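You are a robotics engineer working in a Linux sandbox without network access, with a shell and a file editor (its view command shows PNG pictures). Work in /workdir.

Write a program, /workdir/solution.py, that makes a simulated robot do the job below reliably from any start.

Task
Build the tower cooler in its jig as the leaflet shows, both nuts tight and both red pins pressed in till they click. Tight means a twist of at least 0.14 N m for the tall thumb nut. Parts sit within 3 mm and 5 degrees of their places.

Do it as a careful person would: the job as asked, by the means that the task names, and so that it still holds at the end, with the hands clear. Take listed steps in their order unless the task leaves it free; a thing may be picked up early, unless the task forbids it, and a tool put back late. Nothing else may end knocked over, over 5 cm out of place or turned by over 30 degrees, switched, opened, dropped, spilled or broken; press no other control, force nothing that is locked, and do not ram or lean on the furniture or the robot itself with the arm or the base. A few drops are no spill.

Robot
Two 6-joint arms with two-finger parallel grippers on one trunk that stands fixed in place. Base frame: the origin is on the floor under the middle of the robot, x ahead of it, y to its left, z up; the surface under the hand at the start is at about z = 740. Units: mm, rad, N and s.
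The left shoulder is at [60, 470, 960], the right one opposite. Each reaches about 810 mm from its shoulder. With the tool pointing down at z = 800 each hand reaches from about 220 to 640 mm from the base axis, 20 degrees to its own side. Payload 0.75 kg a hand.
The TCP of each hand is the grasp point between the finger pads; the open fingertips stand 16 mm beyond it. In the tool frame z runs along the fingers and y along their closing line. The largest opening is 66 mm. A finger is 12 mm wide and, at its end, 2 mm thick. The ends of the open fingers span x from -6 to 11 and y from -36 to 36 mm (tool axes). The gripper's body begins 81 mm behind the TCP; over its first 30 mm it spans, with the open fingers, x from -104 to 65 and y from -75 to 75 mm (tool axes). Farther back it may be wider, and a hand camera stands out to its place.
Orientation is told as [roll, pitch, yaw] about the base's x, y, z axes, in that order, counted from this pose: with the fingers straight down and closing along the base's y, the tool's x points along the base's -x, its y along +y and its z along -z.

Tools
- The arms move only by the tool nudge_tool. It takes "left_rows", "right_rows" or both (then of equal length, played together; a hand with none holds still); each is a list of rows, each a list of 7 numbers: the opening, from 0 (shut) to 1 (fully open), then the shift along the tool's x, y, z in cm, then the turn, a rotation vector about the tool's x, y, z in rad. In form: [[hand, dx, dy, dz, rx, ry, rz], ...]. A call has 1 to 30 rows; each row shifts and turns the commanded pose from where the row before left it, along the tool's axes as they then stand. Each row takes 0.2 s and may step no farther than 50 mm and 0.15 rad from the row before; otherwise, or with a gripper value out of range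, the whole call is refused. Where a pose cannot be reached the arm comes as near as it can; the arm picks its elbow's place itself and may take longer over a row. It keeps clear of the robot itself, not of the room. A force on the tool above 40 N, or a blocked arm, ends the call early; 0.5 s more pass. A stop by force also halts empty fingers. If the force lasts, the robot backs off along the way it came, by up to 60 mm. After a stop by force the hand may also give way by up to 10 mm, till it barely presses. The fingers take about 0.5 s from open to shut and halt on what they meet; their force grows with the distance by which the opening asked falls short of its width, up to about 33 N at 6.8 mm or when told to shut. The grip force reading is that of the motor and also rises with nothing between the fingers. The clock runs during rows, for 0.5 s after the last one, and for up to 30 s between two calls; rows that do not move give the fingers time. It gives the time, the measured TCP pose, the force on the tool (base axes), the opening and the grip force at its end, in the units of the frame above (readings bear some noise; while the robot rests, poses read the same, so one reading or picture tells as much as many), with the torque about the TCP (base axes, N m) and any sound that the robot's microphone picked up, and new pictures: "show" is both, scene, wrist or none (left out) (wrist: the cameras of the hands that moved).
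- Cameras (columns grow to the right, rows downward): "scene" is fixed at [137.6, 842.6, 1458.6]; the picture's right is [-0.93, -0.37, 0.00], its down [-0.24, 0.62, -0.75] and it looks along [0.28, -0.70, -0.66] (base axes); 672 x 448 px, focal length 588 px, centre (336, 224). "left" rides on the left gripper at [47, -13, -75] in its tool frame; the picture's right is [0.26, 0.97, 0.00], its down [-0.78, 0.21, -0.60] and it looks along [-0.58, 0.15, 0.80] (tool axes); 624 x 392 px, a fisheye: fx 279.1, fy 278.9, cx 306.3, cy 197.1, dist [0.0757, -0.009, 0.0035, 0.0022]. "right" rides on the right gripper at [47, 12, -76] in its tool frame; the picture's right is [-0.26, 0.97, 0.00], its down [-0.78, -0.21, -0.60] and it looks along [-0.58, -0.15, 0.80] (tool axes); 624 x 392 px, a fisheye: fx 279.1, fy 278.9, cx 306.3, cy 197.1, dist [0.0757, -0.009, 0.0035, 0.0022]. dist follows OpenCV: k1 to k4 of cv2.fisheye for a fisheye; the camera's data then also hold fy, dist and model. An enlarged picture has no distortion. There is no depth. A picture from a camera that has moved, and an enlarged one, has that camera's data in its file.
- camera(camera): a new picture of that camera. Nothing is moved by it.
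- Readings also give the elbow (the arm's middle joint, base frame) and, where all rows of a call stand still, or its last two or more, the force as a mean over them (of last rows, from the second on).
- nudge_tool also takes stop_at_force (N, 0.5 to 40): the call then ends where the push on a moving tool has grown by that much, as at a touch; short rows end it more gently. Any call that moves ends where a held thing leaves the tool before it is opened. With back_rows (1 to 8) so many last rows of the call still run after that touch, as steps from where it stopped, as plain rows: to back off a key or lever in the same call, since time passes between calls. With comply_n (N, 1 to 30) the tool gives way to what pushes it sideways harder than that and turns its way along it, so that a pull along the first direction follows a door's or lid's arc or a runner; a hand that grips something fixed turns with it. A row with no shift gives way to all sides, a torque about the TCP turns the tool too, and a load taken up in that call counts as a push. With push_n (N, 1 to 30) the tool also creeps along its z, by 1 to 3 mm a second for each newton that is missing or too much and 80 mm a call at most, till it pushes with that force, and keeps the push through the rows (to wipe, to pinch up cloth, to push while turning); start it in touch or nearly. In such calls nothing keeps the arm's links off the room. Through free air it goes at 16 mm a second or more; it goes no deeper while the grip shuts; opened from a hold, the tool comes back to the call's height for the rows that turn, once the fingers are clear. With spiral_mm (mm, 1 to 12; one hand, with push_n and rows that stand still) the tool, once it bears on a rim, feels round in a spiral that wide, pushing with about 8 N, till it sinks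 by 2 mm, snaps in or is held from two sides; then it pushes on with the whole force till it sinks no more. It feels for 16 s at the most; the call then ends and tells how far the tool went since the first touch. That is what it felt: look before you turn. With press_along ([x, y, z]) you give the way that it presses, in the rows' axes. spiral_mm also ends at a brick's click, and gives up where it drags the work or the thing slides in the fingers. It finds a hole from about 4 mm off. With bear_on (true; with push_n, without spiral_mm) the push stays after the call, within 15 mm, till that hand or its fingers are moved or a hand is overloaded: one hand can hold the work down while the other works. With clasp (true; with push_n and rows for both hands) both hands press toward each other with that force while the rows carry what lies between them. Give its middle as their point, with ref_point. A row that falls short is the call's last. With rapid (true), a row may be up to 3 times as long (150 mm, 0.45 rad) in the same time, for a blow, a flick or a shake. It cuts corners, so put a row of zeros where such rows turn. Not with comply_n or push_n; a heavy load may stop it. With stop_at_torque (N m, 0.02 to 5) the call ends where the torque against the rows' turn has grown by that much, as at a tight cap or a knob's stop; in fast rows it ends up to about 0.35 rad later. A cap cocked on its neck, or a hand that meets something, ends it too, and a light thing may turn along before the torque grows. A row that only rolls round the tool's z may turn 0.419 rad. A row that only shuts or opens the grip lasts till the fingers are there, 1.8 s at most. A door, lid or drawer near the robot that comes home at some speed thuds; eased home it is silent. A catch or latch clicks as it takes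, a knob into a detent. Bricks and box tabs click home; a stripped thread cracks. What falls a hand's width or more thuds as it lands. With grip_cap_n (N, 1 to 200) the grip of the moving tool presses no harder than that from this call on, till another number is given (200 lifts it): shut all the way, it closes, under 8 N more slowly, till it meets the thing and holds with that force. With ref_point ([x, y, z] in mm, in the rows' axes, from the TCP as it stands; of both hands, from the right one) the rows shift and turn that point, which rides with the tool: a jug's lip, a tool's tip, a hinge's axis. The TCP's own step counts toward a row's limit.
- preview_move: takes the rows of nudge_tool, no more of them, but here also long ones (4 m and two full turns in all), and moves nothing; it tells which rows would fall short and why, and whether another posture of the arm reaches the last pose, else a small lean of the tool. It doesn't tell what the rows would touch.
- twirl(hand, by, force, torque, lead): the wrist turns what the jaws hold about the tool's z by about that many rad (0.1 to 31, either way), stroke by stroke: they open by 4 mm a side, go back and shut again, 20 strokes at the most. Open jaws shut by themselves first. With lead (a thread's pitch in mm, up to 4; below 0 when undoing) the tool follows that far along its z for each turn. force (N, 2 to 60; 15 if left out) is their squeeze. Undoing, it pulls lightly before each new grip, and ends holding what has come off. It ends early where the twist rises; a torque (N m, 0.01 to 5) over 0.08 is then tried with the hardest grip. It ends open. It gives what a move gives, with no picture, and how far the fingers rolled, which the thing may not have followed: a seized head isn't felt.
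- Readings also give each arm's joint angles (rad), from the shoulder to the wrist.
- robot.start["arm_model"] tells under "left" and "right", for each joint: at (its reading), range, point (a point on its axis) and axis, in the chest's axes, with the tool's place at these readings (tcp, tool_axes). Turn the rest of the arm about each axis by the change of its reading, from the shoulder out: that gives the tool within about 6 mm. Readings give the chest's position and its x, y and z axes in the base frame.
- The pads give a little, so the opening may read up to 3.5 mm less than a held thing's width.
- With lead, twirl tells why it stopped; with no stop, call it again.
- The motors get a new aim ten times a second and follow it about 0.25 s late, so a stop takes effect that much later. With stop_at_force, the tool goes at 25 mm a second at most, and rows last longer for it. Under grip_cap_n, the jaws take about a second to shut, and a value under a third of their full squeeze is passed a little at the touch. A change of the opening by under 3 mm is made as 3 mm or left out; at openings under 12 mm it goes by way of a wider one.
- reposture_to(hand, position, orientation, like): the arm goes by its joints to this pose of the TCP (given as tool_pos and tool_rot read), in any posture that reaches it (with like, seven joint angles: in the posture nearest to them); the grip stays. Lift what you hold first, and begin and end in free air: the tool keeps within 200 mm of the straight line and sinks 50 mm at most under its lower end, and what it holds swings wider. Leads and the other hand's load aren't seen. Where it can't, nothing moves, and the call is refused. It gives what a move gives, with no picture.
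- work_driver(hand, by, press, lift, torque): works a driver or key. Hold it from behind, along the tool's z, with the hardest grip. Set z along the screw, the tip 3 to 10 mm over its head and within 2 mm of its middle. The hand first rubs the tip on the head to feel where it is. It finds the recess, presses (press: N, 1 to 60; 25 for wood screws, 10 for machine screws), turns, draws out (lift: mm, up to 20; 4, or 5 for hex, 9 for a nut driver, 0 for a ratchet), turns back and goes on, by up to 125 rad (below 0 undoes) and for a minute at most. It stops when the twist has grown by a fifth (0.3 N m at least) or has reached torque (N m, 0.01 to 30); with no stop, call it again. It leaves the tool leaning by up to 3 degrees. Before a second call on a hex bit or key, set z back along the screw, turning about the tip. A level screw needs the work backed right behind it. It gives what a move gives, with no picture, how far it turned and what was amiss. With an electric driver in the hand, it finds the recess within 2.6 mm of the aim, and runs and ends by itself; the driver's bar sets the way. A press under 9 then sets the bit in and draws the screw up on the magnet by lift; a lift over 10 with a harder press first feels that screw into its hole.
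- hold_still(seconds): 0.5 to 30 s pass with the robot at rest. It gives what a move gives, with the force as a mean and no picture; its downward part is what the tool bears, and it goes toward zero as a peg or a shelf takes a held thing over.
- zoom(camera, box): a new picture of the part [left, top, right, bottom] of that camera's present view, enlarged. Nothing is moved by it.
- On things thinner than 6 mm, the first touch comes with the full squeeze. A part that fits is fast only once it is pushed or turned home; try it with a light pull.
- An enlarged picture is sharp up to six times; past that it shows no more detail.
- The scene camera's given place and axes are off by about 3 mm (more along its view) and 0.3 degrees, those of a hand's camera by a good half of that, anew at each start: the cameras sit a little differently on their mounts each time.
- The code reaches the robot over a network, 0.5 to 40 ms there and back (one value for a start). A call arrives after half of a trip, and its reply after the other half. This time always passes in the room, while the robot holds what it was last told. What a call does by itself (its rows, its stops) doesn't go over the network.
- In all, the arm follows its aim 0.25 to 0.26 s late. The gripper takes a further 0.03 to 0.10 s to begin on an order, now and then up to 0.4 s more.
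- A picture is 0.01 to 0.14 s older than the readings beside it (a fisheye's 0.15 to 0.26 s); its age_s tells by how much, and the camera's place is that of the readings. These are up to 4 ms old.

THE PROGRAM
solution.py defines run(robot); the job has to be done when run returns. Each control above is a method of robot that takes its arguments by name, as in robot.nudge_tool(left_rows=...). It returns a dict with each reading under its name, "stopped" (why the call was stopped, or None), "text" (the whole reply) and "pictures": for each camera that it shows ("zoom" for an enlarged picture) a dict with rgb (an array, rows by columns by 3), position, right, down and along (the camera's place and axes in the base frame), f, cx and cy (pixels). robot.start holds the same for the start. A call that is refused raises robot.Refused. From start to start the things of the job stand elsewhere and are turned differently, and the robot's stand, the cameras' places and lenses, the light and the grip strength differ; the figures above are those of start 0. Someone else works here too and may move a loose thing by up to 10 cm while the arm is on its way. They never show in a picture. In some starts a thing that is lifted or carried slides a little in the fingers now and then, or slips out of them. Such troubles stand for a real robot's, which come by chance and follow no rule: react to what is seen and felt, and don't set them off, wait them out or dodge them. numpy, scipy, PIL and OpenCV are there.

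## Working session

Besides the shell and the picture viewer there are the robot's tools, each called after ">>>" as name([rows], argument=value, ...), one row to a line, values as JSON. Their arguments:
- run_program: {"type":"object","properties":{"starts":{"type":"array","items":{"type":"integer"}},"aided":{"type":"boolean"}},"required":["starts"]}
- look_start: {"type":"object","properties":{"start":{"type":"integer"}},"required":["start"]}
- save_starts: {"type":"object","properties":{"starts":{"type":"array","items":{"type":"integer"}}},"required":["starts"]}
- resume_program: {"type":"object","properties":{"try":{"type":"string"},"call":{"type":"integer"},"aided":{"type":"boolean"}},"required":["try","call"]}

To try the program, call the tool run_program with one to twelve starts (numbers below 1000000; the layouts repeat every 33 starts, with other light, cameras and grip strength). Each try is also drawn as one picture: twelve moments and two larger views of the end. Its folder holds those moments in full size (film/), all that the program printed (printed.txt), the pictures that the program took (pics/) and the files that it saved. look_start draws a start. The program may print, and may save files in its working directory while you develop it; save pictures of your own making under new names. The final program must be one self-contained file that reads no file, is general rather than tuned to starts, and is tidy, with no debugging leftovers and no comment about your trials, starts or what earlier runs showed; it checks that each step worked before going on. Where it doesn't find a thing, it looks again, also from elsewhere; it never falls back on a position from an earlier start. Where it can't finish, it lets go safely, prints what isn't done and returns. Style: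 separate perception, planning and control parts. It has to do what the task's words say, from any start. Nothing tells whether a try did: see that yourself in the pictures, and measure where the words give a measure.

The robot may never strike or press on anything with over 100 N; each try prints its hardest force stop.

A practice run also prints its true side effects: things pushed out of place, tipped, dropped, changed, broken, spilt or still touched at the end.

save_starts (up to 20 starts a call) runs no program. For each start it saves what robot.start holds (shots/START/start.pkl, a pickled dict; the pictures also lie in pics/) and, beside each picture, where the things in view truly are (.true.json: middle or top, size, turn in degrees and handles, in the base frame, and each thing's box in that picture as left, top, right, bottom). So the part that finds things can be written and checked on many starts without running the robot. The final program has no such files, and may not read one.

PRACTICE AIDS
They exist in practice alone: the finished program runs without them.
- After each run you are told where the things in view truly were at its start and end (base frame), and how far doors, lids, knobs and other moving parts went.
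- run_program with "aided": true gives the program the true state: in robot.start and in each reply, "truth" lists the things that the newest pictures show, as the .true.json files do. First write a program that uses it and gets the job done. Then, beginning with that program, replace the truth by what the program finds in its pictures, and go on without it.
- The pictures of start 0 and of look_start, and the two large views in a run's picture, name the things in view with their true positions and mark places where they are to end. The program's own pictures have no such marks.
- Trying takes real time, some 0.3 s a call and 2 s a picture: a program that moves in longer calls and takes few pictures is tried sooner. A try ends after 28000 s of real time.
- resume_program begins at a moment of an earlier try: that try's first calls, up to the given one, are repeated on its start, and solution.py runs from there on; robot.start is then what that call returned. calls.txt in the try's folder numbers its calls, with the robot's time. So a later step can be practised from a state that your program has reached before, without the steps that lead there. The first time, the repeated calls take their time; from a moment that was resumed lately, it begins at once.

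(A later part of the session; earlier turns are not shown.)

```bash
cd /workdir; cat src/b_parts.py src/g_arm.py
```

```text
# =====================================================================================
# The things of the job: their shapes, where they can be gripped and where they belong
# =====================================================================================

def twice(half):
    return Shape().add(half, pose()).add(half, pose(rot_z(np.pi)))


def comb(shape, slots, half_slot, half_length, y, z, bevel=(0.0, 0.0)):
    """Teeth along x, with slots between them whose mouths are bevelled."""
    sides = [-half_length, *(x + s * half_slot for x in slots for s in (-1, 1)), half_length]
    for a, b in zip(sides[::2], sides[1::2]):
        left = [(a + bevel[0], z[1]), (a, z[1] - bevel[1])] if a > -half_length and bevel[0] else [(a, z[1])]
        right = [(b, z[1] - bevel[1]), (b - bevel[0], z[1])] if b < half_length and bevel[0] else [(b, z[1])]
        shape.prism([(a, z[0]), (b, z[0]), *right, *left], 1, *y)
    return shape


PIPE_PLACES = (-16.0, 0.0, 16.0)
RACK_PLACES = (-37.0, 0.0, 37.0)
LEG, STUD, PEG, PIPE_LENGTH = 32.0, 56.0, 17.0, 109.0
PACK_HEIGHT, JIG_FLOOR, JIG_TOP = 8.65, 6.3, 46.7


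def jig_shape():
    half = Shape().prism([(66.2, JIG_FLOOR), (76.1, JIG_FLOOR), (76.1, 15.5), (69, 15.5), (66.2, 8)], 1, -16, 16)
    half.prism([(35.5, JIG_FLOOR), (42.1, JIG_FLOOR), (42.1, JIG_TOP), (37.1, JIG_TOP), (35.5, 42.3)], 0, -27, 27)
    comb(half, PIPE_PLACES, 3.25, 27, (20.5, 35.5), (JIG_FLOOR, JIG_TOP), (1.7, 2.9))
    return twice(half.box(11.6, (55, 76.7), (0, 2), open_below=True)).box(80, 55.1, (1.2, JIG_FLOOR - 0.1))


def rack_shape():
    half = comb(Shape().box(46.8, (35.6, 42), (4, 35.7)), RACK_PLACES, 4.0, 46.8, (20.5, 35.6), (4, 35.7))
    return twice(half.box(11.6, (45, 66.7), (0, 1.3), open_below=True)).box(49.8, 45, (0, 4))


def block_shape():
    half = Shape().box(11.6, (38.8, 60.5), (0, 1.3), open_below=True).ring((0, 21.4, 15.5), 3.0)
    return twice(half).box(12.5, 38.8, (0, 15.5))


def leaflet_shape():
    """The origin is the middle of the board's foot; it leans back along x."""
    board = Shape().box((0, 3), 215, (0, 380))
    return Shape().add(board, pose(rot_y(rad(28.5)))).box((0, 200), 215, (0, 3), drawn=False)


def base_shape():
    half = Shape().box((25.3, 66), 11.6, (0, 3.5)).rod((STUD, 0, 3.5), (STUD, 0, 30), 2.75).ring((STUD, 0, 31), 2.1)
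    for y in (20, -20):
        half.line((0, y, 0), (25.3, y, 0), (25.3, y, 9.2))
    block = twice(half).box(25.3, 20, (0, 9.2), drawn=False)
    return comb(block, PIPE_PLACES, 3.1, 25.3, (-20, 20), (9.2, 14.2), (1.0, 2.8))


def pipe_shape():
    bend = [(0, LEG - 11.2 * (1 - np.sin(a)), 14.2 - 11.2 * np.cos(a)) for a in np.linspace(0, np.pi / 2, 4)]
    half, path = Shape(), [(0, 0, 3), *bend, (0, LEG, 101.2)]
    for a, b in zip(path, path[1:]):
        half.rod(a, b, 2.85)
    return twice(half.rod(path[-1], (0, LEG, PIPE_LENGTH), 2.85, 0.8))


def bridge_shape():
    half = Shape().box((46, 66), 11.9, (0, 10.6)).ring((STUD, 0, 15.5), 3.55)
    return twice(half).box(66, 14.8, (10.6, 15.5)).box(20.9, 14, (15.5, 35.7))


def nut_shape():
    shape = Shape().rod((0, 0, 0), (0, 0, 20), 7).rod((0, 0, 20.5), (0, 0, 32.6), 11)
    for z, radius in ((0, 7), (0, 3.2), (20.5, 11), (32.6, 11), (33, 3.2)):
        shape.ring((0, 0, z), radius)
    return shape


def plate_shape(height, hole):
    shape = Shape().box(25, 45, (0, height))
    for x, y in itertools.product(PIPE_PLACES, (-LEG, LEG)):
        shape.ring((x, y, height), hole)
    return shape


def cover_shape():
    half = Shape().ring((PEG, 0, 8), 2.85)
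    for y in (-15, 15):
        half.rod((PEG, y, 8), (PEG, y, 13), 2.45).rod((PEG, y, 13), (PEG, y, 16), 2.45, 1.0)
    return plate_shape(8.0, 3.55).add(twice(half), pose())


def fan_shape():
    """The lip points along -x."""
    shape = Shape().box(7.4, 30, (0, 60.3)).box((-25.9, 7.4), 22.3, (60.6, 63.7)).box((0.5, 7.4), 14, (63.7, 81.5))
    for y in (-15.1, 0, 15.1):
        shape.ring((-16.5, y, 63.7), 2.9)
    return shape.ring((-7.4, 0, 30), 28.2, (1, 0, 0), 32).ring((7.4, 0, 30), 28.2, (1, 0, 0), 32)


def pin_shape():
    shape = Shape().rod((0, 0, 0), (0, 0, 2.7), 0.9, 2.35).rod((0, 0, 2.7), (0, 0, 9.5), 2.35)
    shape.rod((0, 0, 9.5), (0, 0, 20.7), 7.05).rod((0, 0, 20.7), (0, 0, 22.7), 7.05, 5.55)
    return shape.ring((0, 0, 9.5), 7.05).ring((0, 0, 22.7), 5.55)


FINGER_TIP, FULL_OPENING, POKING_OPENING = 16.0, 66.0, 4.0
CAMERA_PLACES = ((47.0, 12.5, -75.5), (47.0, -12.5, -75.5))


def finger_shape():
    """The finger on the tool's +y side, shut: solids between cross sections (z, x limits, y limits)."""
    sections = [(FINGER_TIP, (-5.3, 5.3), (0, 2)), (-30, (-20, 17.5), (3.3, 22.3)), (-45, (-25, 28), (4.5, 24.7)),
                (-58, (-26, 25), (5.5, 25.3)), (-58.1, (-20, 20), (6, 25.3)), (-72, (-20, 20), (6.5, 25.3))]
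    corners = [[(x, y, z) for x in xs for y in ys] for z, xs, ys in sections]
    return Shape().hull(corners[0] + corners[1]).hull(sum(corners[1:4], [])).hull(corners[4] + corners[5])


def palm_shape():
    """The rest of the gripper: rail, camera, bracket and wrist."""
    shape = Shape().box(20, 75, (-96, -73)).box((-27, 33), 75, (-102, -96)).box((20, 42), 18, (-92, -80))
    shape.box((41, 66), 24, (-93, -70)).box((-106, 0), 24, (-150, -98))
    return shape.rod((0, 0, -100), (0, 0, -135), 30).rod((0, 0, -135), (0, 0, -235), 42)


FINGERS = [finger_shape().done(), Shape().add(finger_shape(), np.diag([1.0, -1, 1, 1])).done()]
PALM = palm_shape().done()
FOREARM = Shape().rod((0, 0, 0), (0, 0, 300), 40).done()


def fingers_at(opening):
    return [(finger, shift(y=side * opening / 2)) for finger, side in zip(FINGERS, (1, -1))]


class Grip:
    """The tool's pose in a part's axes, the width between the pads, and how little it is liked."""

    def __init__(self, T, width, cost):
        self.T, self.width, self.cost = T, width, cost


def grips(spot, closing, width, leans, bite=0.0, cost=0.0, down=(0, 0, -1.0)):
    """Grips that lean by these degrees about the closing line.

    The fingertips end `bite` beyond the spot; without one, their lower corners are level with it."""
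    found, closing, down = [], np.array(closing, float), np.array(down, float)
    for lean in rad(np.array(leans, float)):
        z = rot_vec(closing * lean) @ down
        tip = spot + (bite * z if bite else -5.5 * abs(np.sin(lean)) * down)
        for y in (closing, -closing):
            found.append(Grip(pose(np.c_[np.cross(y, z), y, z], tip - FINGER_TIP * z), width, cost))
    return found


class Kind:
    """`turns` counts the turns about z that leave the shape as it was; `rests` are its poses on a table, the usual one first."""

    def __init__(self, name, shape, count=1, turns=2, rests=(pose(),), holds=(), pitch=3.5):
        self.name, self.shape, self.count = name, shape.done(pitch), count
        self.rests = [shift(z=-carry(rest, self.shape.corners)[:, 2].min()) @ rest for rest in rests]
        self.twins = np.array([pose(rot_z(2 * np.pi * k / turns)) for k in range(turns)])
        self.round = turns > 2
        self.foot = self.shape.cloud[self.shape.cloud[:, 2] < 12][::3]
        self.grips = [Grip(grip.T, grip.width, grip.cost + self.blindness(grip)) for grip in holds]

    def blindness(self, grip):
        """How badly the hand's camera sees the held part: its foot hidden by the fingers, or a round one end on."""
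        hidden = [np.any([finger.hides(carry(inv(U), eye), carry(inv(grip.T @ U), self.foot), 1.0)
                          for finger, U in fingers_at(grip.width)], axis=0) for eye in CAMERA_PLACES]
        aside = np.arccos(abs(unit(carry(grip.T, CAMERA_PLACES[0]) - self.shape.middle)[2]))
        return 8 * np.mean(hidden) ** 2 + 12 * self.round * np.exp(-(aside / rad(32)) ** 2)

    def __repr__(self):
        return self.name


UPRIGHT, LYING, ON_SIDE, OVERTURNED = pose(), pose(rot_y(rad(90))), pose(rot_x(rad(90))), pose(rot_x(np.pi))
X_LINE, Y_LINE, Z_LINE = np.eye(3)
LEANS = (0, -7, 7, -14, 14, -21, 21, -28, 28, -35, 35, -42, 42)
PLATE_GRIPS = [g for y in (0, -12, 12) for g in grips((0, y, 1.2), X_LINE, 50, LEANS, cost=abs(y) / 8)]

NUT_HEAD, FAN_HOLE = 22.0, shift(-16.5, 0, 60.6)

JIG = Kind("jig", jig_shape())
RACK = Kind("pipe rack", rack_shape())
BLOCK = Kind("pin block", block_shape())
LEAFLET = Kind("leaflet", leaflet_shape(), turns=1, pitch=12)
BASE = Kind("base", base_shape(), rests=(UPRIGHT, ON_SIDE), holds=[
    *(g for y in (0, -6, 6, -11, 11) for g in grips((0, y, 5.5), X_LINE, 50.6, LEANS, cost=abs(y) / 8)),
    *grips((0, 0, 2), Y_LINE, 40, LEANS, cost=1)])
PIPE = Kind("heat pipe", pipe_shape(), 3, rests=(LYING,), holds=(
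    grips((0, LEG, 86), Y_LINE, 6, (*LEANS, -49, 49), bite=6)
    + [g for z in (85, 70) for g in grips((0, LEG, z), Y_LINE, 6, (-60, -52, -45, 45, 52, 60), 0.3, 4.0)]))
BRIDGE = Kind("bridge", bridge_shape(), rests=(UPRIGHT, ON_SIDE, OVERTURNED), holds=[
    *(g for z in (22, 27) for g in grips((0, 0, z), X_LINE, 42, LEANS, cost=(z - 22) / 8)),
    *grips((0, 0, 26), X_LINE, 42, (-135, -120, -90, 90, 120, 135), 6, 2), *grips((0, 0, 22), Y_LINE, 28, LEANS, cost=1)])
NUT = Kind("thumb nut", nut_shape(), 2, 24, (LYING, UPRIGHT, OVERTURNED, pose(rot_y(rad(79)))), holds=(
    grips((0, 0, 26.5), Y_LINE, NUT_HEAD, range(0, 136, 5), bite=5) + grips((0, 0, 30), Y_LINE, NUT_HEAD, range(10, 35, 3), 3.5, 1.0)
    + grips((0, 0, 16.5), Z_LINE, 33, [0], 4, 1.0, X_LINE) + grips((0, 0, 9), Y_LINE, 14, (75, 90, 105), 4, 3.0)))
COPPER_PACK = Kind("copper pack", plate_shape(8.4, 3.35), 2, holds=PLATE_GRIPS)
ALUMINIUM_PACK = Kind("aluminium pack", plate_shape(8.4, 3.35), 5, holds=PLATE_GRIPS)
COVER = Kind("cover", cover_shape(), holds=PLATE_GRIPS)
FAN = Kind("fan", fan_shape(), 2, 1, (UPRIGHT, LYING, pose(rot_y(rad(-73))), ON_SIDE, inv(ON_SIDE)), (
    grips((4, 0, 66.5), X_LINE, 7, LEANS) + grips((4, 0, 68.5), Y_LINE, 28, LEANS, cost=1)
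    + grips((4, 0, 73), Y_LINE, 28, (-60, -50, 50, 60), 0.3, 3)))
PIN = Kind("red pin", pin_shape(), 2, 24, (LYING, OVERTURNED), grips((0, 0, 16), Y_LINE, 14, range(0, 136, 5), bite=2.5), 2.5)
FIXTURES = (JIG, RACK, BLOCK, LEAFLET)
PACKS = (COPPER_PACK, ALUMINIUM_PACK)
PLATES = (*PACKS, COVER)
PARTS = (BASE, PIPE, BRIDGE, NUT, *PLATES, FAN, PIN)


class Seat:
    """Where a part is brought to in the jig (T), and where it ends (home).

    It first meets its `guide` `entry` above T, and may be let go `short` above T, to slide down. A nut
    or pin then has `travel` to go. A fan comes from `aside`, with its foot tilted away from the fins."""

    def __init__(self, kind, guide, x, z, entry, short=0.0, travel=0.0, yaw=0.0, aside=0.0):
        self.kind, self.guide, self.entry, self.short, self.travel, self.aside = kind, guide, entry, short, travel, aside
        self.home = pose(rot_z(yaw), (x, 0, z))
        self.T = shift(z=travel) @ self.home
        if kind is FAN:
            self.T = self.home @ FAN_HOLE @ pose(rot_y(rad(-3))) @ inv(FAN_HOLE)
        self.mouth = (self.T @ FAN_HOLE if kind is FAN else self.T)[:3, 3] + entry * UP

    def covers(self, other):
        """Whether this part locks the other one, which till then only stands or hangs in its place."""
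        same_side = self.home[0, 3] * other.home[0, 3] > 0
        return self.kind is BRIDGE and other.kind is PIPE or self.kind is PIN and other.kind is FAN and same_side


def leaflet_steps():
    """The seats in the leaflet's order."""
    base, pipes, bridge, packs = 7.4, 16.6, 12.0, 47.5
    tips, cover = pipes + PIPE_LENGTH, packs + 7 * PACK_HEIGHT
    plates = [COPPER_PACK] * 2 + [ALUMINIUM_PACK] * 5 + [COVER]
    return [Seat(BASE, None, 0, base, JIG_TOP - base, 6),
            *(Seat(PIPE, None, x, pipes, JIG_TOP - pipes, 6) for x in PIPE_PLACES[::-1]),
            Seat(BRIDGE, BASE, 0, bridge, 26.5, 14),
            *(Seat(NUT, BASE, x, bridge + 15, 5.5, travel=6.3) for x in (-STUD, STUD)),
            *(Seat(kind, PIPE, 0, z, tips - z, min(20, cover - z)) for kind, z in zip(plates, packs + PACK_HEIGHT * np.arange(8))),
            *(Seat(FAN, COVER, side * (PEG - FAN_HOLE[0, 3]), cover + 8 - FAN_HOLE[2, 3], 8, yaw=yaw, aside=side * 5)
              for side, yaw in ((1, 0), (-1, np.pi))),
            *(Seat(PIN, COVER, side * PEG, cover + 1.6, 6.5, travel=3) for side in (1, -1))]


# =====================================================================================
# Control: moving one arm and taking its pictures
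# =====================================================================================

class Arm:
    """Drives one hand by rows.

    A soft joint trails its command by an amount that hangs on the way it last moved, its
    `heading`. That amount is added to every command; `trim` learns what the model lacks."""

    STIFFNESS = np.array([100.0, 550, 450, 25, 70, 25])
    LEARNING = np.array([0.55, 0.35, 0.45, 0.5, 0.45, 0.5])

    def __init__(self, robot, world, hand):
        self.robot, self.world, self.hand, self.chain, self.name = robot, world, hand, hand.chain, hand.name
        self.opening, self.reply = FULL_OPENING, robot.start
        self.goal = self.turning_point = self.command = hand.reading
        self.heading, self.trim = np.ones(6), np.zeros((2, 6))
        self.parked, self.gripped, self.clicks = False, None, 0

    def take(self, reply):
        self.reply = reply
        self.clicks += any(sound in str(reply.get("heard")) for sound in ("snap", "click"))
        for hand in self.world.hands:
            hand.read(reply)
        self.world.moved(self.hand, self.hand.reading)
        return reply

    def holds(self):
        """Whether the shut fingers still stand as far apart as when they gripped."""
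        return self.opening == 0 and self.gripped is not None and self.hand.width > max(self.gripped - 2.5, 1.5)

    def band(self, reading):
        """How far the command has to lead each joint to move it back, and to move it ahead."""
        _, T, axes, points = self.chain.links(reading)
        weight = 1.6 + (points[2] - points[1] + T[:3, 3] - points[3]) @ np.cross(axes[1], UP) / 208
        return rad([[-0.12, -weight, -0.6, -0.1, -0.2, -0.15], [0.12, -0.12 * weight, -0.1, 0.1, 0.12, 0.15]]) + self.trim

    def trailing(self, reading):
        back, ahead = self.band(reading)
        return np.where(self.heading > 0, ahead, back)

    def command_for(self, reading):
        """The command that brings the joints on from the last goal to these readings."""
        travel = (reading - self.turning_point) * self.heading
        self.heading = np.where(travel < -rad(0.06), -self.heading, self.heading)
        self.turning_point = np.where((travel > 0) | (travel < -rad(0.06)), reading, self.turning_point)
        self.trim *= np.exp(-np.abs(reading - self.goal) * (3, 0.7, 1.5, 3, 3, 3))
        self.goal = reading
        return reading + self.trailing(reading)

    def reposture(self, reading):
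        """Go by the joints to these readings; that also makes the commanded pose known again."""
        command = self.command_for(reading)
        T = self.chain.pose(command)
        turn = Rotation.from_matrix(T[:3, :3] @ POINTING_DOWN).as_euler("xyz")
        self.take(self.robot.reposture_to(hand=self.name, position=T[:3, 3].tolist(), orientation=turn.tolist(),
                                          like=np.insert(command, 2, 0).tolist()))
        self.command = command

    def rows_to(self, commands):
        """Rows through the commands, split where a step would be too long."""
        rows, aim = [], self.chain.pose(self.command)
        for self.command in commands:
            start, end = aim, self.chain.pose(self.command)
            change = gap(start, end)
            longest = 0.148 if np.abs(change[:5]).max() > 1e-9 else 0.4
            parts = int(max(norm(change[:3]) / 49, norm(change[3:]) / longest)) + 1
            for part in range(1, parts + 1):
                row, aim = gap(aim, start @ step(change * part / parts)), start @ step(change * part / parts)
                rows.append([self.opening / FULL_OPENING, *(row[:3] / 10).tolist(), *row[3:].tolist()])
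        return rows

    def play(self, rows, **options):
        """Play the rows. A stop that the options do not ask for, a pose out of reach or a lost load is a mishap."""
        load = self.hand.load if self.holds() else None
        for first in range(0, len(rows), 30):
            reply = self.take(self.robot.nudge_tool(**{self.name + "_rows": rows[first:first + 30]}, **options))
            debug_arm(self)
            stop = reply["stopped"] or ("out of reach" if "out of reach" in reply["text"] else "")
            if stop or "push_n" in options:
                self.trim[:] = 0
                self.reposture(self.hand.reading)
            if load and (not self.holds() or "left the tool" in stop):
                self.gripped = None
                raise Mishap(f"the {load.kind} slipped out of the {self.name} hand")
            if stop and not ("stop_at_torque" in options and ("torque" in stop or "left the tool" in stop)):
                raise Mishap(f"the {self.name} arm was stopped: {stop}")
        return reply

    def send(self, commands):
        return self.play(self.rows_to(commands))

    def follow(self, path, speed=200.0, rest=0):
        """Move along true joint angles at this speed (mm/s), more slowly near both ends."""
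        self.parked = False
        path = np.array([self.goal] + [q - self.hand.error() for q in path])
        tools = [self.chain.pose(q) for q in path]
        steps = [gap(A, B) for A, B in zip(tools, tools[1:])]
        run = np.r_[0, np.cumsum([max(norm(s[:3]), 300 * norm(s[3:])) + 1e-6 for s in steps])]
        pace = np.minimum(0.2 * speed, 14 + 0.6 * np.minimum(run, run[-1] - run))
        time = np.r_[0, np.cumsum(np.diff(run) * 2 / (pace[1:] + pace[:-1]))]
        marks = np.linspace(0, time[-1], int(time[-1] + 0.8) + 1 + (time[-1] < 0.2))[1:]
        commands = [self.command_for(np.array([np.interp(mark, time, joint) for joint in path.T])) for mark in marks]
        return self.send(commands + commands[-1:] * rest)

    def planned(self):
        """The true joint angles that the arm was last sent to."""
        return self.goal + self.hand.error()

    def line(self, T, speed=100.0, rest=0):
        return self.follow(straight(self.chain, self.chain.pose(self.planned()), T), speed, rest)

    def travel(self, room, q, rest=1):
        opening = self.hand.width if self.hand.load else max(self.opening, self.hand.width)
        return self.follow(route(room, self.hand, self.planned(), q, opening), 200.0, rest)

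    def force(self):
        return np.array(self.reply[self.name + "_force"])

    def ease(self, T, learn=True):
        """One short step to T, making up for part of what the last one fell short by; gives the upward force."""
        if learn:
            self.trim[(self.heading > 0).astype(int), np.arange(6)] += self.LEARNING * (self.goal - self.hand.reading)
        self.send([self.command_for(self.chain.joints(T) - self.hand.error())])
        debug("  eased", self.hand.where()[:3, 3] - T[:3, 3], self.force()[2])
        return self.force()[2]

    def press(self, poses, forces):
        """Go through poses that the tool is about at, and push with these forces (base axes)."""
        commands = []
        for T, force in zip(poses, forces):
            self.goal = self.turning_point = self.chain.joints(T) - self.hand.error()
            torques = self.chain.slopes(self.goal)[:3].T @ (force @ T[:3, :3]) / 1000
            commands.append(self.goal + self.trailing(self.goal) + torques / self.STIFFNESS)
        return self.send(commands)

    def set_opening(self, opening, rows=1):
        self.opening, self.gripped = float(np.clip(opening, 0, FULL_OPENING)), None
        self.send([self.command] * rows)
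        self.gripped = self.hand.width

    def poise(self, T):
        """Tell each joint the middle of its friction at T, where rolling and gripping do not make it creep."""
        self.goal = self.turning_point = self.chain.joints(T) - self.hand.error()
        self.trim[:] = 0
        self.poised, self.drift = self.goal + self.band(self.goal).mean(0), np.zeros(6)

    def centre(self, T):
        """While poised, let the joints with little friction make up for part of the miss; gives that miss."""
        now, light = self.hand.where(), [0, 2, 3, 4]
        miss = carry(inv(now), carry(T, (0, 0, FINGER_TIP))) - (0, 0, FINGER_TIP)
        slopes = (adjoint(shift(z=-FINGER_TIP)) @ self.chain.slopes(self.hand.joints()))[:3, light]
        self.drift[light] = np.clip(self.drift[light] + 0.4 * np.linalg.pinv(slopes) @ miss, -rad(2), rad(2))
        debug("  centre", miss, np.degrees(self.drift), np.degrees(self.hand.reading - self.command))
        return norm(miss)

    def roll(self, opening, angle, **options):
        """While poised, set the opening and then roll to this angle; gives the reply."""
        aim = self.poised + self.drift + (0, 0, 0, 0, 0, self.chain.side * angle)
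        start = np.r_[aim[:5], self.command[5]]
        rows = self.rows_to([start]) if (start != self.command).any() else []
        if opening != self.opening:
            self.opening = opening
            rows += self.rows_to([start])
        self.goal = self.turning_point = np.r_[self.goal[:5], aim[5]]
        parts = int(abs(aim[5] - start[5]) / 0.22) + 1 if options else 1
        return self.play(rows + self.rows_to(np.linspace(start, aim, parts + 1)[1:]), **options)

    def twist(self):
        """The torque against a clockwise roll."""
        return -float(np.array(self.reply[self.name + "_torque"]) @ read_pose(self.reply, self.name)[:3, 2])

    def wipe(self, pull, push):
        """Keep pushing down with this force while the tool is shifted."""
        start, count = self.hand.where(), int(norm(pull) / 7) + 1
        commands = [self.command_for(self.chain.joints(shift(*(pull * k / count)) @ start) - self.hand.error()) for k in range(count + 1)]
        down = -UP @ self.chain.pose(self.command)[:3, :3]
        self.play(self.rows_to(commands[:1] * 4 + commands), push_n=push, press_along=down.tolist())

    def look(self, point, radius):
        """An enlarged picture of what lies within the radius of the point."""
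        hand, lens = self.hand, self.hand.lens
        seen = carry(inv(hand.where() @ hand.mount.T), point)
        depth = max(seen[2], 0.4 * norm(seen))
        half = float(np.clip(radius * norm(seen) / depth ** 2, 0.17, 0.9))
        rays = np.clip(seen[:2] / depth, half - 2, 2 - half) + half * np.array([[-1, 0], [1, 0], [0, -0.3], [0, 0.3]])
        K = np.array([[lens["f"], 0, lens["cx"]], [0, lens["fy"], lens["cy"]], [0, 0, 1.0]])
        uv = cv2.fisheye.distortPoints(rays[None], K, np.array(lens["dist"], float))[0]
        height, width = lens["rgb"].shape[:2]
        top = float(np.clip(uv[2, 1], 0, height - 12))
        box = [max(uv[0, 0], 0.0), top, min(uv[1, 0], width), np.clip(uv[3, 1], top + 12, height)]
        picture = self.robot.zoom(camera=self.name, box=[float(v) for v in box])["pictures"]["zoom"]
        view = View(picture, None)
        view.hand, view.reading = hand, self.chain.joints(camera_pose(picture) @ inv(hand.given_mount))
        view.screens = [(shape, inv(hand.mount.T) @ T, 2.0) for shape, T in fingers_at(hand.width)]
        hand.reading = view.reading
        self.world.aim_view(view)
        return view
```

```bash
cd /workdir; cat src/e_world.py src/d_edges.py
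```

```text
# =====================================================================================
# Perception: a Kalman filter over the arms' errors and the things' poses
# =====================================================================================

class Angles:
    """Errors of the six joints' readings."""

    def __init__(self):
        self.value = np.zeros(6)

    def correct(self, change):
        self.value = self.value + change


class Frame:
    def __init__(self, T):
        self.T = T

    def correct(self, change):
        self.T = self.T @ step(change)


class Thing(Frame):
    """Its pose is told in the base frame, or in that of its parent: a hand or a fixture."""

    def __init__(self, kind, T):
        super().__init__(T)
        self.kind, self.parent, self.home, self.thread, self.tints = kind, None, None, None, []

    @property
    def shape(self):
        return self.kind.shape

    def where(self):
        return self.T if self.parent is None else self.parent.where() @ self.T

    def middle(self):
        return carry(self.where(), self.shape.middle)

    def top_spots(self):
        """Points on its upper side where a fingertip can bear on it."""
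        cloud, middle = carry(self.where(), self.shape.cloud), self.middle()
        along = self.where()[:3, np.ptp(self.shape.corners, axis=0).argmax()] * (1, 1, 0)
        spots = [middle + along * side * self.shape.radius for side in ((0, -0.4, 0.4) if self.kind in PLATES else (0,))]
        return [np.r_[spot[:2], cloud[np.linalg.norm(cloud[:, :2] - spot[:2], axis=1) < 6, 2].max(initial=TABLE)] for spot in spots]


class Hand:
    """What is known of one hand: its readings, their errors, its camera's mount and its load."""

    OFFSET = np.diag(rad([0.7, 0.5, 0.5, 3.0, 3.0, 3.0]) ** 2)
    SLOP = np.diag(rad([0.06, 0.06, 0.08, 0.25, 0.25, 0.25]) ** 2)
    MOUNT = spread(1.5, 0.2)

    def __init__(self, name, start):
        self.name, self.lens = name, start["pictures"][name]
        self.given_mount = inv(read_pose(start, name)) @ camera_pose(self.lens)
        self.offset, self.slop, self.mount = Angles(), Angles(), Frame(self.given_mount)
        self.chain = Chain(name, self.offset)
        self.read(start)
        self.slop_at, self.load, self.shunned = self.reading, None, []

    def read(self, reply):
        self.reading = self.chain.joints(read_pose(reply, self.name))
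        self.width = reply[self.name + "_width"]

    def error(self):
        return self.offset.value + self.slop.value

    def joints(self):
        return self.reading + self.error()

    def where(self):
        return self.chain.pose(self.joints())


def on_table(T, shift_mm, turn_deg, loose=0.15):
    """The covariance of a thing at T that may slide and turn on the table."""
    axes = np.kron(np.eye(2), T[:3, :3].T)
    return axes @ np.diag(np.r_[shift_mm, shift_mm, loose, rad([loose, loose, turn_deg])] ** 2) @ axes.T


class World:
    """All that is known of the scene, with one covariance for all of it."""

    MISFIT = spread(0.2, 0.2)

    def __init__(self, start):
        self.unknowns, self.P, self.things = [], np.zeros((0, 0)), []
        self.hands = [Hand(name, start) for name in ("left", "right")]
        for hand in self.hands:
            self.distrust(hand)

    def distrust(self, hand):
        """Forget all that has been learnt about the hand's errors."""
        hand.offset.value, hand.slop.value, hand.mount.T = np.zeros(6), np.zeros(6), hand.given_mount
        for unknown, doubt in ((hand.offset, hand.OFFSET), (hand.slop, hand.SLOP), (hand.mount, hand.MOUNT)):
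            self.renew(unknown, doubt)

    def renew(self, unknown, doubt):
        """Forget what ties the unknown to all others, and give it this covariance."""
        if unknown not in self.unknowns:
            unknown.slot = slice(len(self.P), len(self.P) + 6)
            self.unknowns.append(unknown)
            self.P = np.pad(self.P, (0, 6))
        self.P[unknown.slot] = self.P[:, unknown.slot] = 0
        self.loosen(unknown, doubt)

    def loosen(self, unknown, doubt):
        self.P[unknown.slot, unknown.slot] += doubt

    def put(self, thing, T, doubt, parent=None):
        if thing not in self.things:
            self.things.append(thing)
        for hand in self.hands:
            hand.load = thing if hand is parent else None if hand.load is thing else hand.load
        thing.T, thing.parent = T, parent
        self.renew(thing, doubt)
        return thing

    def forget(self, thing):
        self.put(thing, thing.where(), np.zeros((6, 6)))
        self.things.remove(thing)

    def all(self, kind):
        return [thing for thing in self.things if thing.kind is kind]

    def moved(self, hand, reading):
        """The part of a hand's error that hangs on its posture fades as the arm moves."""
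        keep = np.exp(-np.abs(reading - hand.slop_at).max() / 0.8)
        slot, hand.slop_at = hand.slop.slot, reading
        hand.slop.value = hand.slop.value * keep
        self.P[slot] *= keep
        self.P[:, slot] *= keep
        self.loosen(hand.slop, (1 - keep ** 2) * hand.SLOP)

    def update(self, model, seen, gain, misfit):
        """Take in a pose. `model` gives its expected value and slopes; `gain` is what it tells."""
        total = np.zeros(len(self.P))
        for _ in range(3):
            expected, H = model()
            S = H @ self.P @ H.T + misfit
            K = np.linalg.solve(S, H @ self.P).T
            change = K @ (gap(expected, seen) + H @ total) - total
            for unknown in self.unknowns:
                if change[unknown.slot].any():
                    unknown.correct(change[unknown.slot])
            total += change
        self.P -= K @ (S - np.linalg.inv(gain + np.linalg.inv(S))) @ K.T
        self.P = (self.P + self.P.T) / 2

    def aim_view(self, view):
        """Bring the view's camera pose up to date."""
        self.moved(view.hand, view.reading)
        view.at = view.hand.chain.pose(view.reading + view.hand.error()) @ view.hand.mount.T

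    def camera_slopes(self, view, T, held=False):
        hand, H = view.hand, np.zeros((6, len(self.P)))
        H[:, hand.mount.slot] = -adjoint(inv(T))
        if not held:
            slopes = hand.chain.slopes(view.reading + hand.error())
            H[:, hand.offset.slot] = H[:, hand.slop.slot] = -adjoint(inv(hand.mount.T @ T)) @ slopes
        return H

    def expect(self, view, thing):
        """The thing's pose in the view's axes, and its slopes over the unknowns."""
        self.aim_view(view)
        held = thing.parent is view.hand
        T = inv(view.hand.mount.T) @ thing.T if held else inv(view.at) @ thing.where()
        H = self.camera_slopes(view, T, held)
        H[:, thing.slot] = np.eye(6)
        if isinstance(thing.parent, Thing):
            H[:, thing.parent.slot] = adjoint(inv(thing.T))
        return T, H

    def camera_doubt(self, view, T):
        """What the hand's errors alone add to the covariance of a pose T in the view's axes."""
        H = self.camera_slopes(view, T)
        return H @ self.P @ H.T + self.MISFIT

    def in_front(self, view, shape, T, apart=()):
        """The things that may hide part of the shape, in the view's axes."""
        middle, found = carry(T, shape.middle), []
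        for thing in self.things:
            if thing in apart or (isinstance(thing.parent, Hand) and thing.parent is not view.hand):
                continue
            U = inv(view.hand.mount.T) @ thing.T if thing.parent is view.hand else inv(view.at) @ thing.where()
            other = carry(U, thing.shape.middle)
            along = np.clip(other @ middle / (middle @ middle), 0, 1)
            if norm(other - along * middle) < thing.shape.radius + along * shape.radius:
                found.append((thing.shape, U, 0.5 if thing.parent is view.hand else -0.3))
        return found

    def hidden(self, thing, eye):
        """How much of the thing the others hide from the eye."""
        points = carry(thing.where(), thing.shape.cloud[::len(thing.shape.cloud) // 60 + 1])
        backs = [(other.shape, inv(other.where())) for other in self.things if other is not thing]
        return np.any([shape.hides(carry(back, eye), carry(back, points)) for shape, back in backs], axis=0).mean()

    def match(self, view, thing, shape=None, apart=(), play=0.0, **where):
        """Fit the thing to the view within what the filter and some more play allow; nothing is taken in."""
        shape = shape or thing.shape
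        T, H = self.expect(view, thing)
        others = self.in_front(view, shape, T, (thing, *apart))
        return seek(view, shape, T, H @ self.P @ H.T + self.MISFIT + play, others, **where)

    def match_widely(self, view, thing, play, changes, good):
        """Unless the thing matches well as expected, try it changed in these ways; it gets the play if that helps."""
        fit, T = self.match(view, thing), self.expect(view, thing)[0]
        if fit.score < good:
            other = max((self.match(view, thing, play=play, start=T @ change, most=28) for change in changes), key=lambda f: f.score)
            if other.score > fit.score + 0.07:
                debug("widely", round(fit.score, 2), round(other.score, 2))
                self.loosen(thing, play)
                return other
        return fit

    def accept(self, view, thing, fit):
        """Take in a fit. The size of a small round thing tells little about how far away it is."""
        depth = np.r_[inv(fit.T)[:3, 3], 0, 0, 0] * 0.2 / thing.shape.radius * thing.kind.round
        self.update(lambda: self.expect(view, thing), fit.T, fit.info, self.MISFIT + np.outer(depth, depth))

    def observe(self, view, thing, least=0.35, **how):
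        """Fit the thing, and take the fit in if it matches well enough."""
        fit = self.match(view, thing, **how)
        if fit.score >= least:
            self.accept(view, thing, fit)
        return fit


# =====================================================================================
# Perception: fitting shapes to the edges of a picture
# =====================================================================================

class View:
    """A pinhole picture. `at` is where its camera is thought to be, in the base frame."""

    BINS = 8

    def __init__(self, picture, at):
        self.rgb = picture["rgb"]
        self.f, self.centre = picture["f"], np.array([picture["cx"], picture["cy"]]) - 0.5
        self.size = np.array(self.rgb.shape[1::-1])
        self.at = at
        self.screens = []
        self.tone = cv2.GaussianBlur(np.sqrt((self.rgb.astype(np.float32) + 6) / 261), (0, 0), 0.8)
        self._maps = {}

    def pixels(self, points):
        """Where points, given in the camera's axes, show."""
        return points[..., :2] / np.maximum(points[..., 2:], 1.0) * self.f + self.centre

    def project(self, points):
        return self.pixels(carry(inv(self.at), points))

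    def inside(self, uv, border=3):
        return ((uv > border) & (uv < self.size - 1 - border)).all(-1)

    def on_level(self, uv, z):
        """The point at height z that shows at the pixel."""
        ray = np.insert((np.asarray(uv, float) - self.centre) / self.f, 2, 1.0, axis=-1) @ self.at[:3, :3].T
        return self.at[:3, 3] + ray * (z - self.at[2, 3]) / np.minimum(ray[..., 2:], -0.05)

    def edge_maps(self, scale):
        """For each edge direction, how clearly such an edge passes near each coarse pixel."""
        if scale not in self._maps:
            tone = cv2.resize(self.tone, None, fx=1 / scale, fy=1 / scale, interpolation=cv2.INTER_AREA)
            gx, gy = (cv2.Sobel(tone, cv2.CV_32F, *d, scale=1 / 8) for d in ((1, 0), (0, 1)))
            c, s = (gx * gx - gy * gy).sum(2), 2 * (gx * gy).sum(2)
            power = np.hypot(c, s) + 1e-9
            clear = power / (power + 0.035 ** 2)
            maps = []
            for a in np.arange(self.BINS) * 2 * np.pi / self.BINS:
                agree = np.maximum((c * np.float32(np.cos(a)) + s * np.float32(np.sin(a))) / power, 0)
                response = cv2.GaussianBlur(clear * agree ** 3, (0, 0), 0.8)
                maps.append(response - 0.6 * cv2.GaussianBlur(response, (0, 0), 4))
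            self._maps[scale] = np.array(maps)
        return self._maps[scale]


def edge_samples(view, shape, T, others=(), count=500, pitch=3.0):
    """Points on the shape's visible outline (its own axes), their pixels and the edge normals.

    T is the shape's pose in the camera's axes; `others` lists (shape, pose, margin) in those axes."""
    eye = inv(T)[:3, 3]
    pieces = shape.outline(eye)
    ends = carry(T, pieces)
    length = np.linalg.norm(np.diff(view.pixels(ends), axis=1)[:, 0], axis=1)
    length = np.minimum(length, 1500) * (ends[..., 2].min(1) > 15)
    total = np.cumsum(length)
    marks = np.arange(0.5, total[-1], max(pitch, total[-1] / (3 * count)))
    index = np.searchsorted(total, marks)
    t = 1 - (total[index] - marks) / length[index]
    along = pieces[index, 1] - pieces[index, 0]
    points = pieces[index, 0] + t[:, None] * along
    seen = carry(T, points)
    uv = view.pixels(seen)
    keep = np.flatnonzero(view.inside(uv))
    keep = keep[~shape.hides(eye, points[keep])]
    for other, U, margin in (*view.screens, *others):
        if len(keep):
            back = inv(U)
            keep = keep[~other.hides(back[:3, 3], carry(back, seen[keep]), margin)]
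    if len(keep) > count:
        keep = keep[np.linspace(0, len(keep) - 1, count).astype(int)]
    tangent = unit(view.pixels(carry(T, points[keep] + 0.01 * unit(along[keep]))) - uv[keep])
    return points[keep], uv[keep], tangent[:, ::-1] * (1, -1)


def edge_peaks(view, uv, normals, reach, most=4):
    """The offsets and strengths of the clearest edges across each sample."""
    offsets = np.arange(-reach - 2, reach + 3, dtype=float)
    profile = 0
    for side in (-1.3, 0, 1.3):
        at = (uv + side * normals[:, ::-1] * (1, -1))[:, None] + offsets[:, None] * normals[:, None]
        profile = profile + cv2.remap(view.tone, at.astype(np.float32), None, cv2.INTER_LINEAR,
                                      borderMode=cv2.BORDER_REPLICATE)
    slope = np.linalg.norm(profile[:, 2:] - profile[:, :-2], axis=2) / 6
    before, here, after = slope[:, :-2], slope[:, 1:-1], slope[:, 2:]
    strength = np.where((here > before) & (here >= after), here, 0)
    place = offsets[2:-2] + np.clip(0.5 * (before - after) / np.minimum(before - 2 * here + after, -1e-6), -.5, .5)
    best = np.argsort(-strength, axis=1)[:, :most]
    strength = np.take_along_axis(strength, best, 1) ** 2
    return np.take_along_axis(place, best, 1), strength / (strength + 0.02 ** 2)


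def edge_slopes(view, T, points, normals):
    """How far each sample moves across its edge for a small step of the shape."""
    seen = carry(T, points)
    g = np.c_[normals, -(normals * seen[:, :2]).sum(1) / seen[:, 2]] * view.f / seen[:, 2:] @ T[:3, :3]
    return np.c_[g, np.cross(points, g)]


class Fit:
    """A fitted pose in the camera's axes, what the picture tells of it, and how well it matches."""

    def __init__(self, T, info=None, score=0.0, samples=0):
        self.T, self.score, self.samples = T, score, samples
        self.info = np.zeros((6, 6)) if info is None else info


def fit_edges(view, shape, T, doubt, others=(), reach=8, prior=None):
    """Move the shape from T, within the covariance `doubt`, till its outline lies on the picture's edges."""
    prior = T if prior is None else prior
    pull = np.linalg.inv(doubt)
    for window in [r for r in (24, 12, 6) if r < 1.5 * reach] + [3]:
        points, uv, normals = edge_samples(view, shape, T, others)
        if len(points) < 12:
            return Fit(T)
        place, strength = edge_peaks(view, uv, normals, window + 1)
        for sigma in window * np.array([0.6, 0.45, 0.33, 0.25, 0.25]):
            moved = ((view.pixels(carry(T, points)) - uv) * normals).sum(1)
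            miss = place - moved[:, None]
            weight = strength * np.exp(-0.5 * (miss / sigma) ** 2)
            share = weight / (weight.sum(1, keepdims=True) + 0.15)
            J = edge_slopes(view, T, points, normals)
            trust = min(1.0, 60 / len(points)) / max(sigma, 0.75) ** 2
            info = J.T @ (J * share.sum(1)[:, None]) * trust
            push = J.T @ (share * miss).sum(1) * trust
            T = T @ step(np.linalg.solve(info + pull, push - pull @ gap(prior, T)))
    return Fit(T, info, float((strength * np.exp(-0.5 * (miss / 1.1) ** 2)).max(1).mean()), len(points))


def bins_of(normals):
    return np.round(np.arctan2(normals[:, 1], normals[:, 0]) * View.BINS / np.pi).astype(int) % View.BINS


class Slider:
    """Slides samples over coarse maps, by up to `reach` pixels."""

    def __init__(self, maps, scale, reach):
        self.scale, self.reach = scale, int(np.ceil(reach / scale))
        wide = np.pad(maps, ((0, 0), *[(2 * self.reach + 1,) * 2] * 2))
        self.windows = np.lib.stride_tricks.sliding_window_view(wide, (2 * self.reach + 1,) * 2, (1, 2))

    def best(self, uv, layers):
        """The best shift of the samples, each on its layer of the maps, and its score."""
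        xy = np.clip(np.round((uv + 0.5) / self.scale - 0.5).astype(int) + self.reach + 1, 0, np.array(self.windows.shape[2:0:-1]) - 1)
        total = self.windows[layers, xy[:, 1], xy[:, 0]].sum(0)
        row, col = divmod(int(total.argmax()), len(total))
        return np.array([col - self.reach, row - self.reach]) * self.scale, float(total[row, col]) / len(uv)


def slide_match(view, uv, normals, reach, scale):
    return Slider(view.edge_maps(scale), scale, reach).best(uv, bins_of(normals))


def seek(view, shape, T, doubt, others=(), start=None, most=200):
    """Find the shape within the covariance about T: coarsely first, up to `most` pixels from the start."""
    start = T if start is None else start
    points, uv, normals = edge_samples(view, shape, start, others, 200)
    if len(points) < 12:
        return Fit(T)
    J = edge_slopes(view, start, points, normals)
    reach = min(3 * np.sqrt(np.percentile(np.einsum("ij,jk,ik->i", J, doubt, J), 90)), most)
    if reach > 8:
        slide, _ = slide_match(view, uv, normals, reach, 2 if reach < 30 else 4)
        weight = 20 / len(points)
        start = start @ step(np.linalg.solve(weight * J.T @ J + np.linalg.inv(doubt), weight * J.T @ (normals @ slide)))
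    return fit_edges(view, shape, start, doubt, others, min(reach, 12), T)
```

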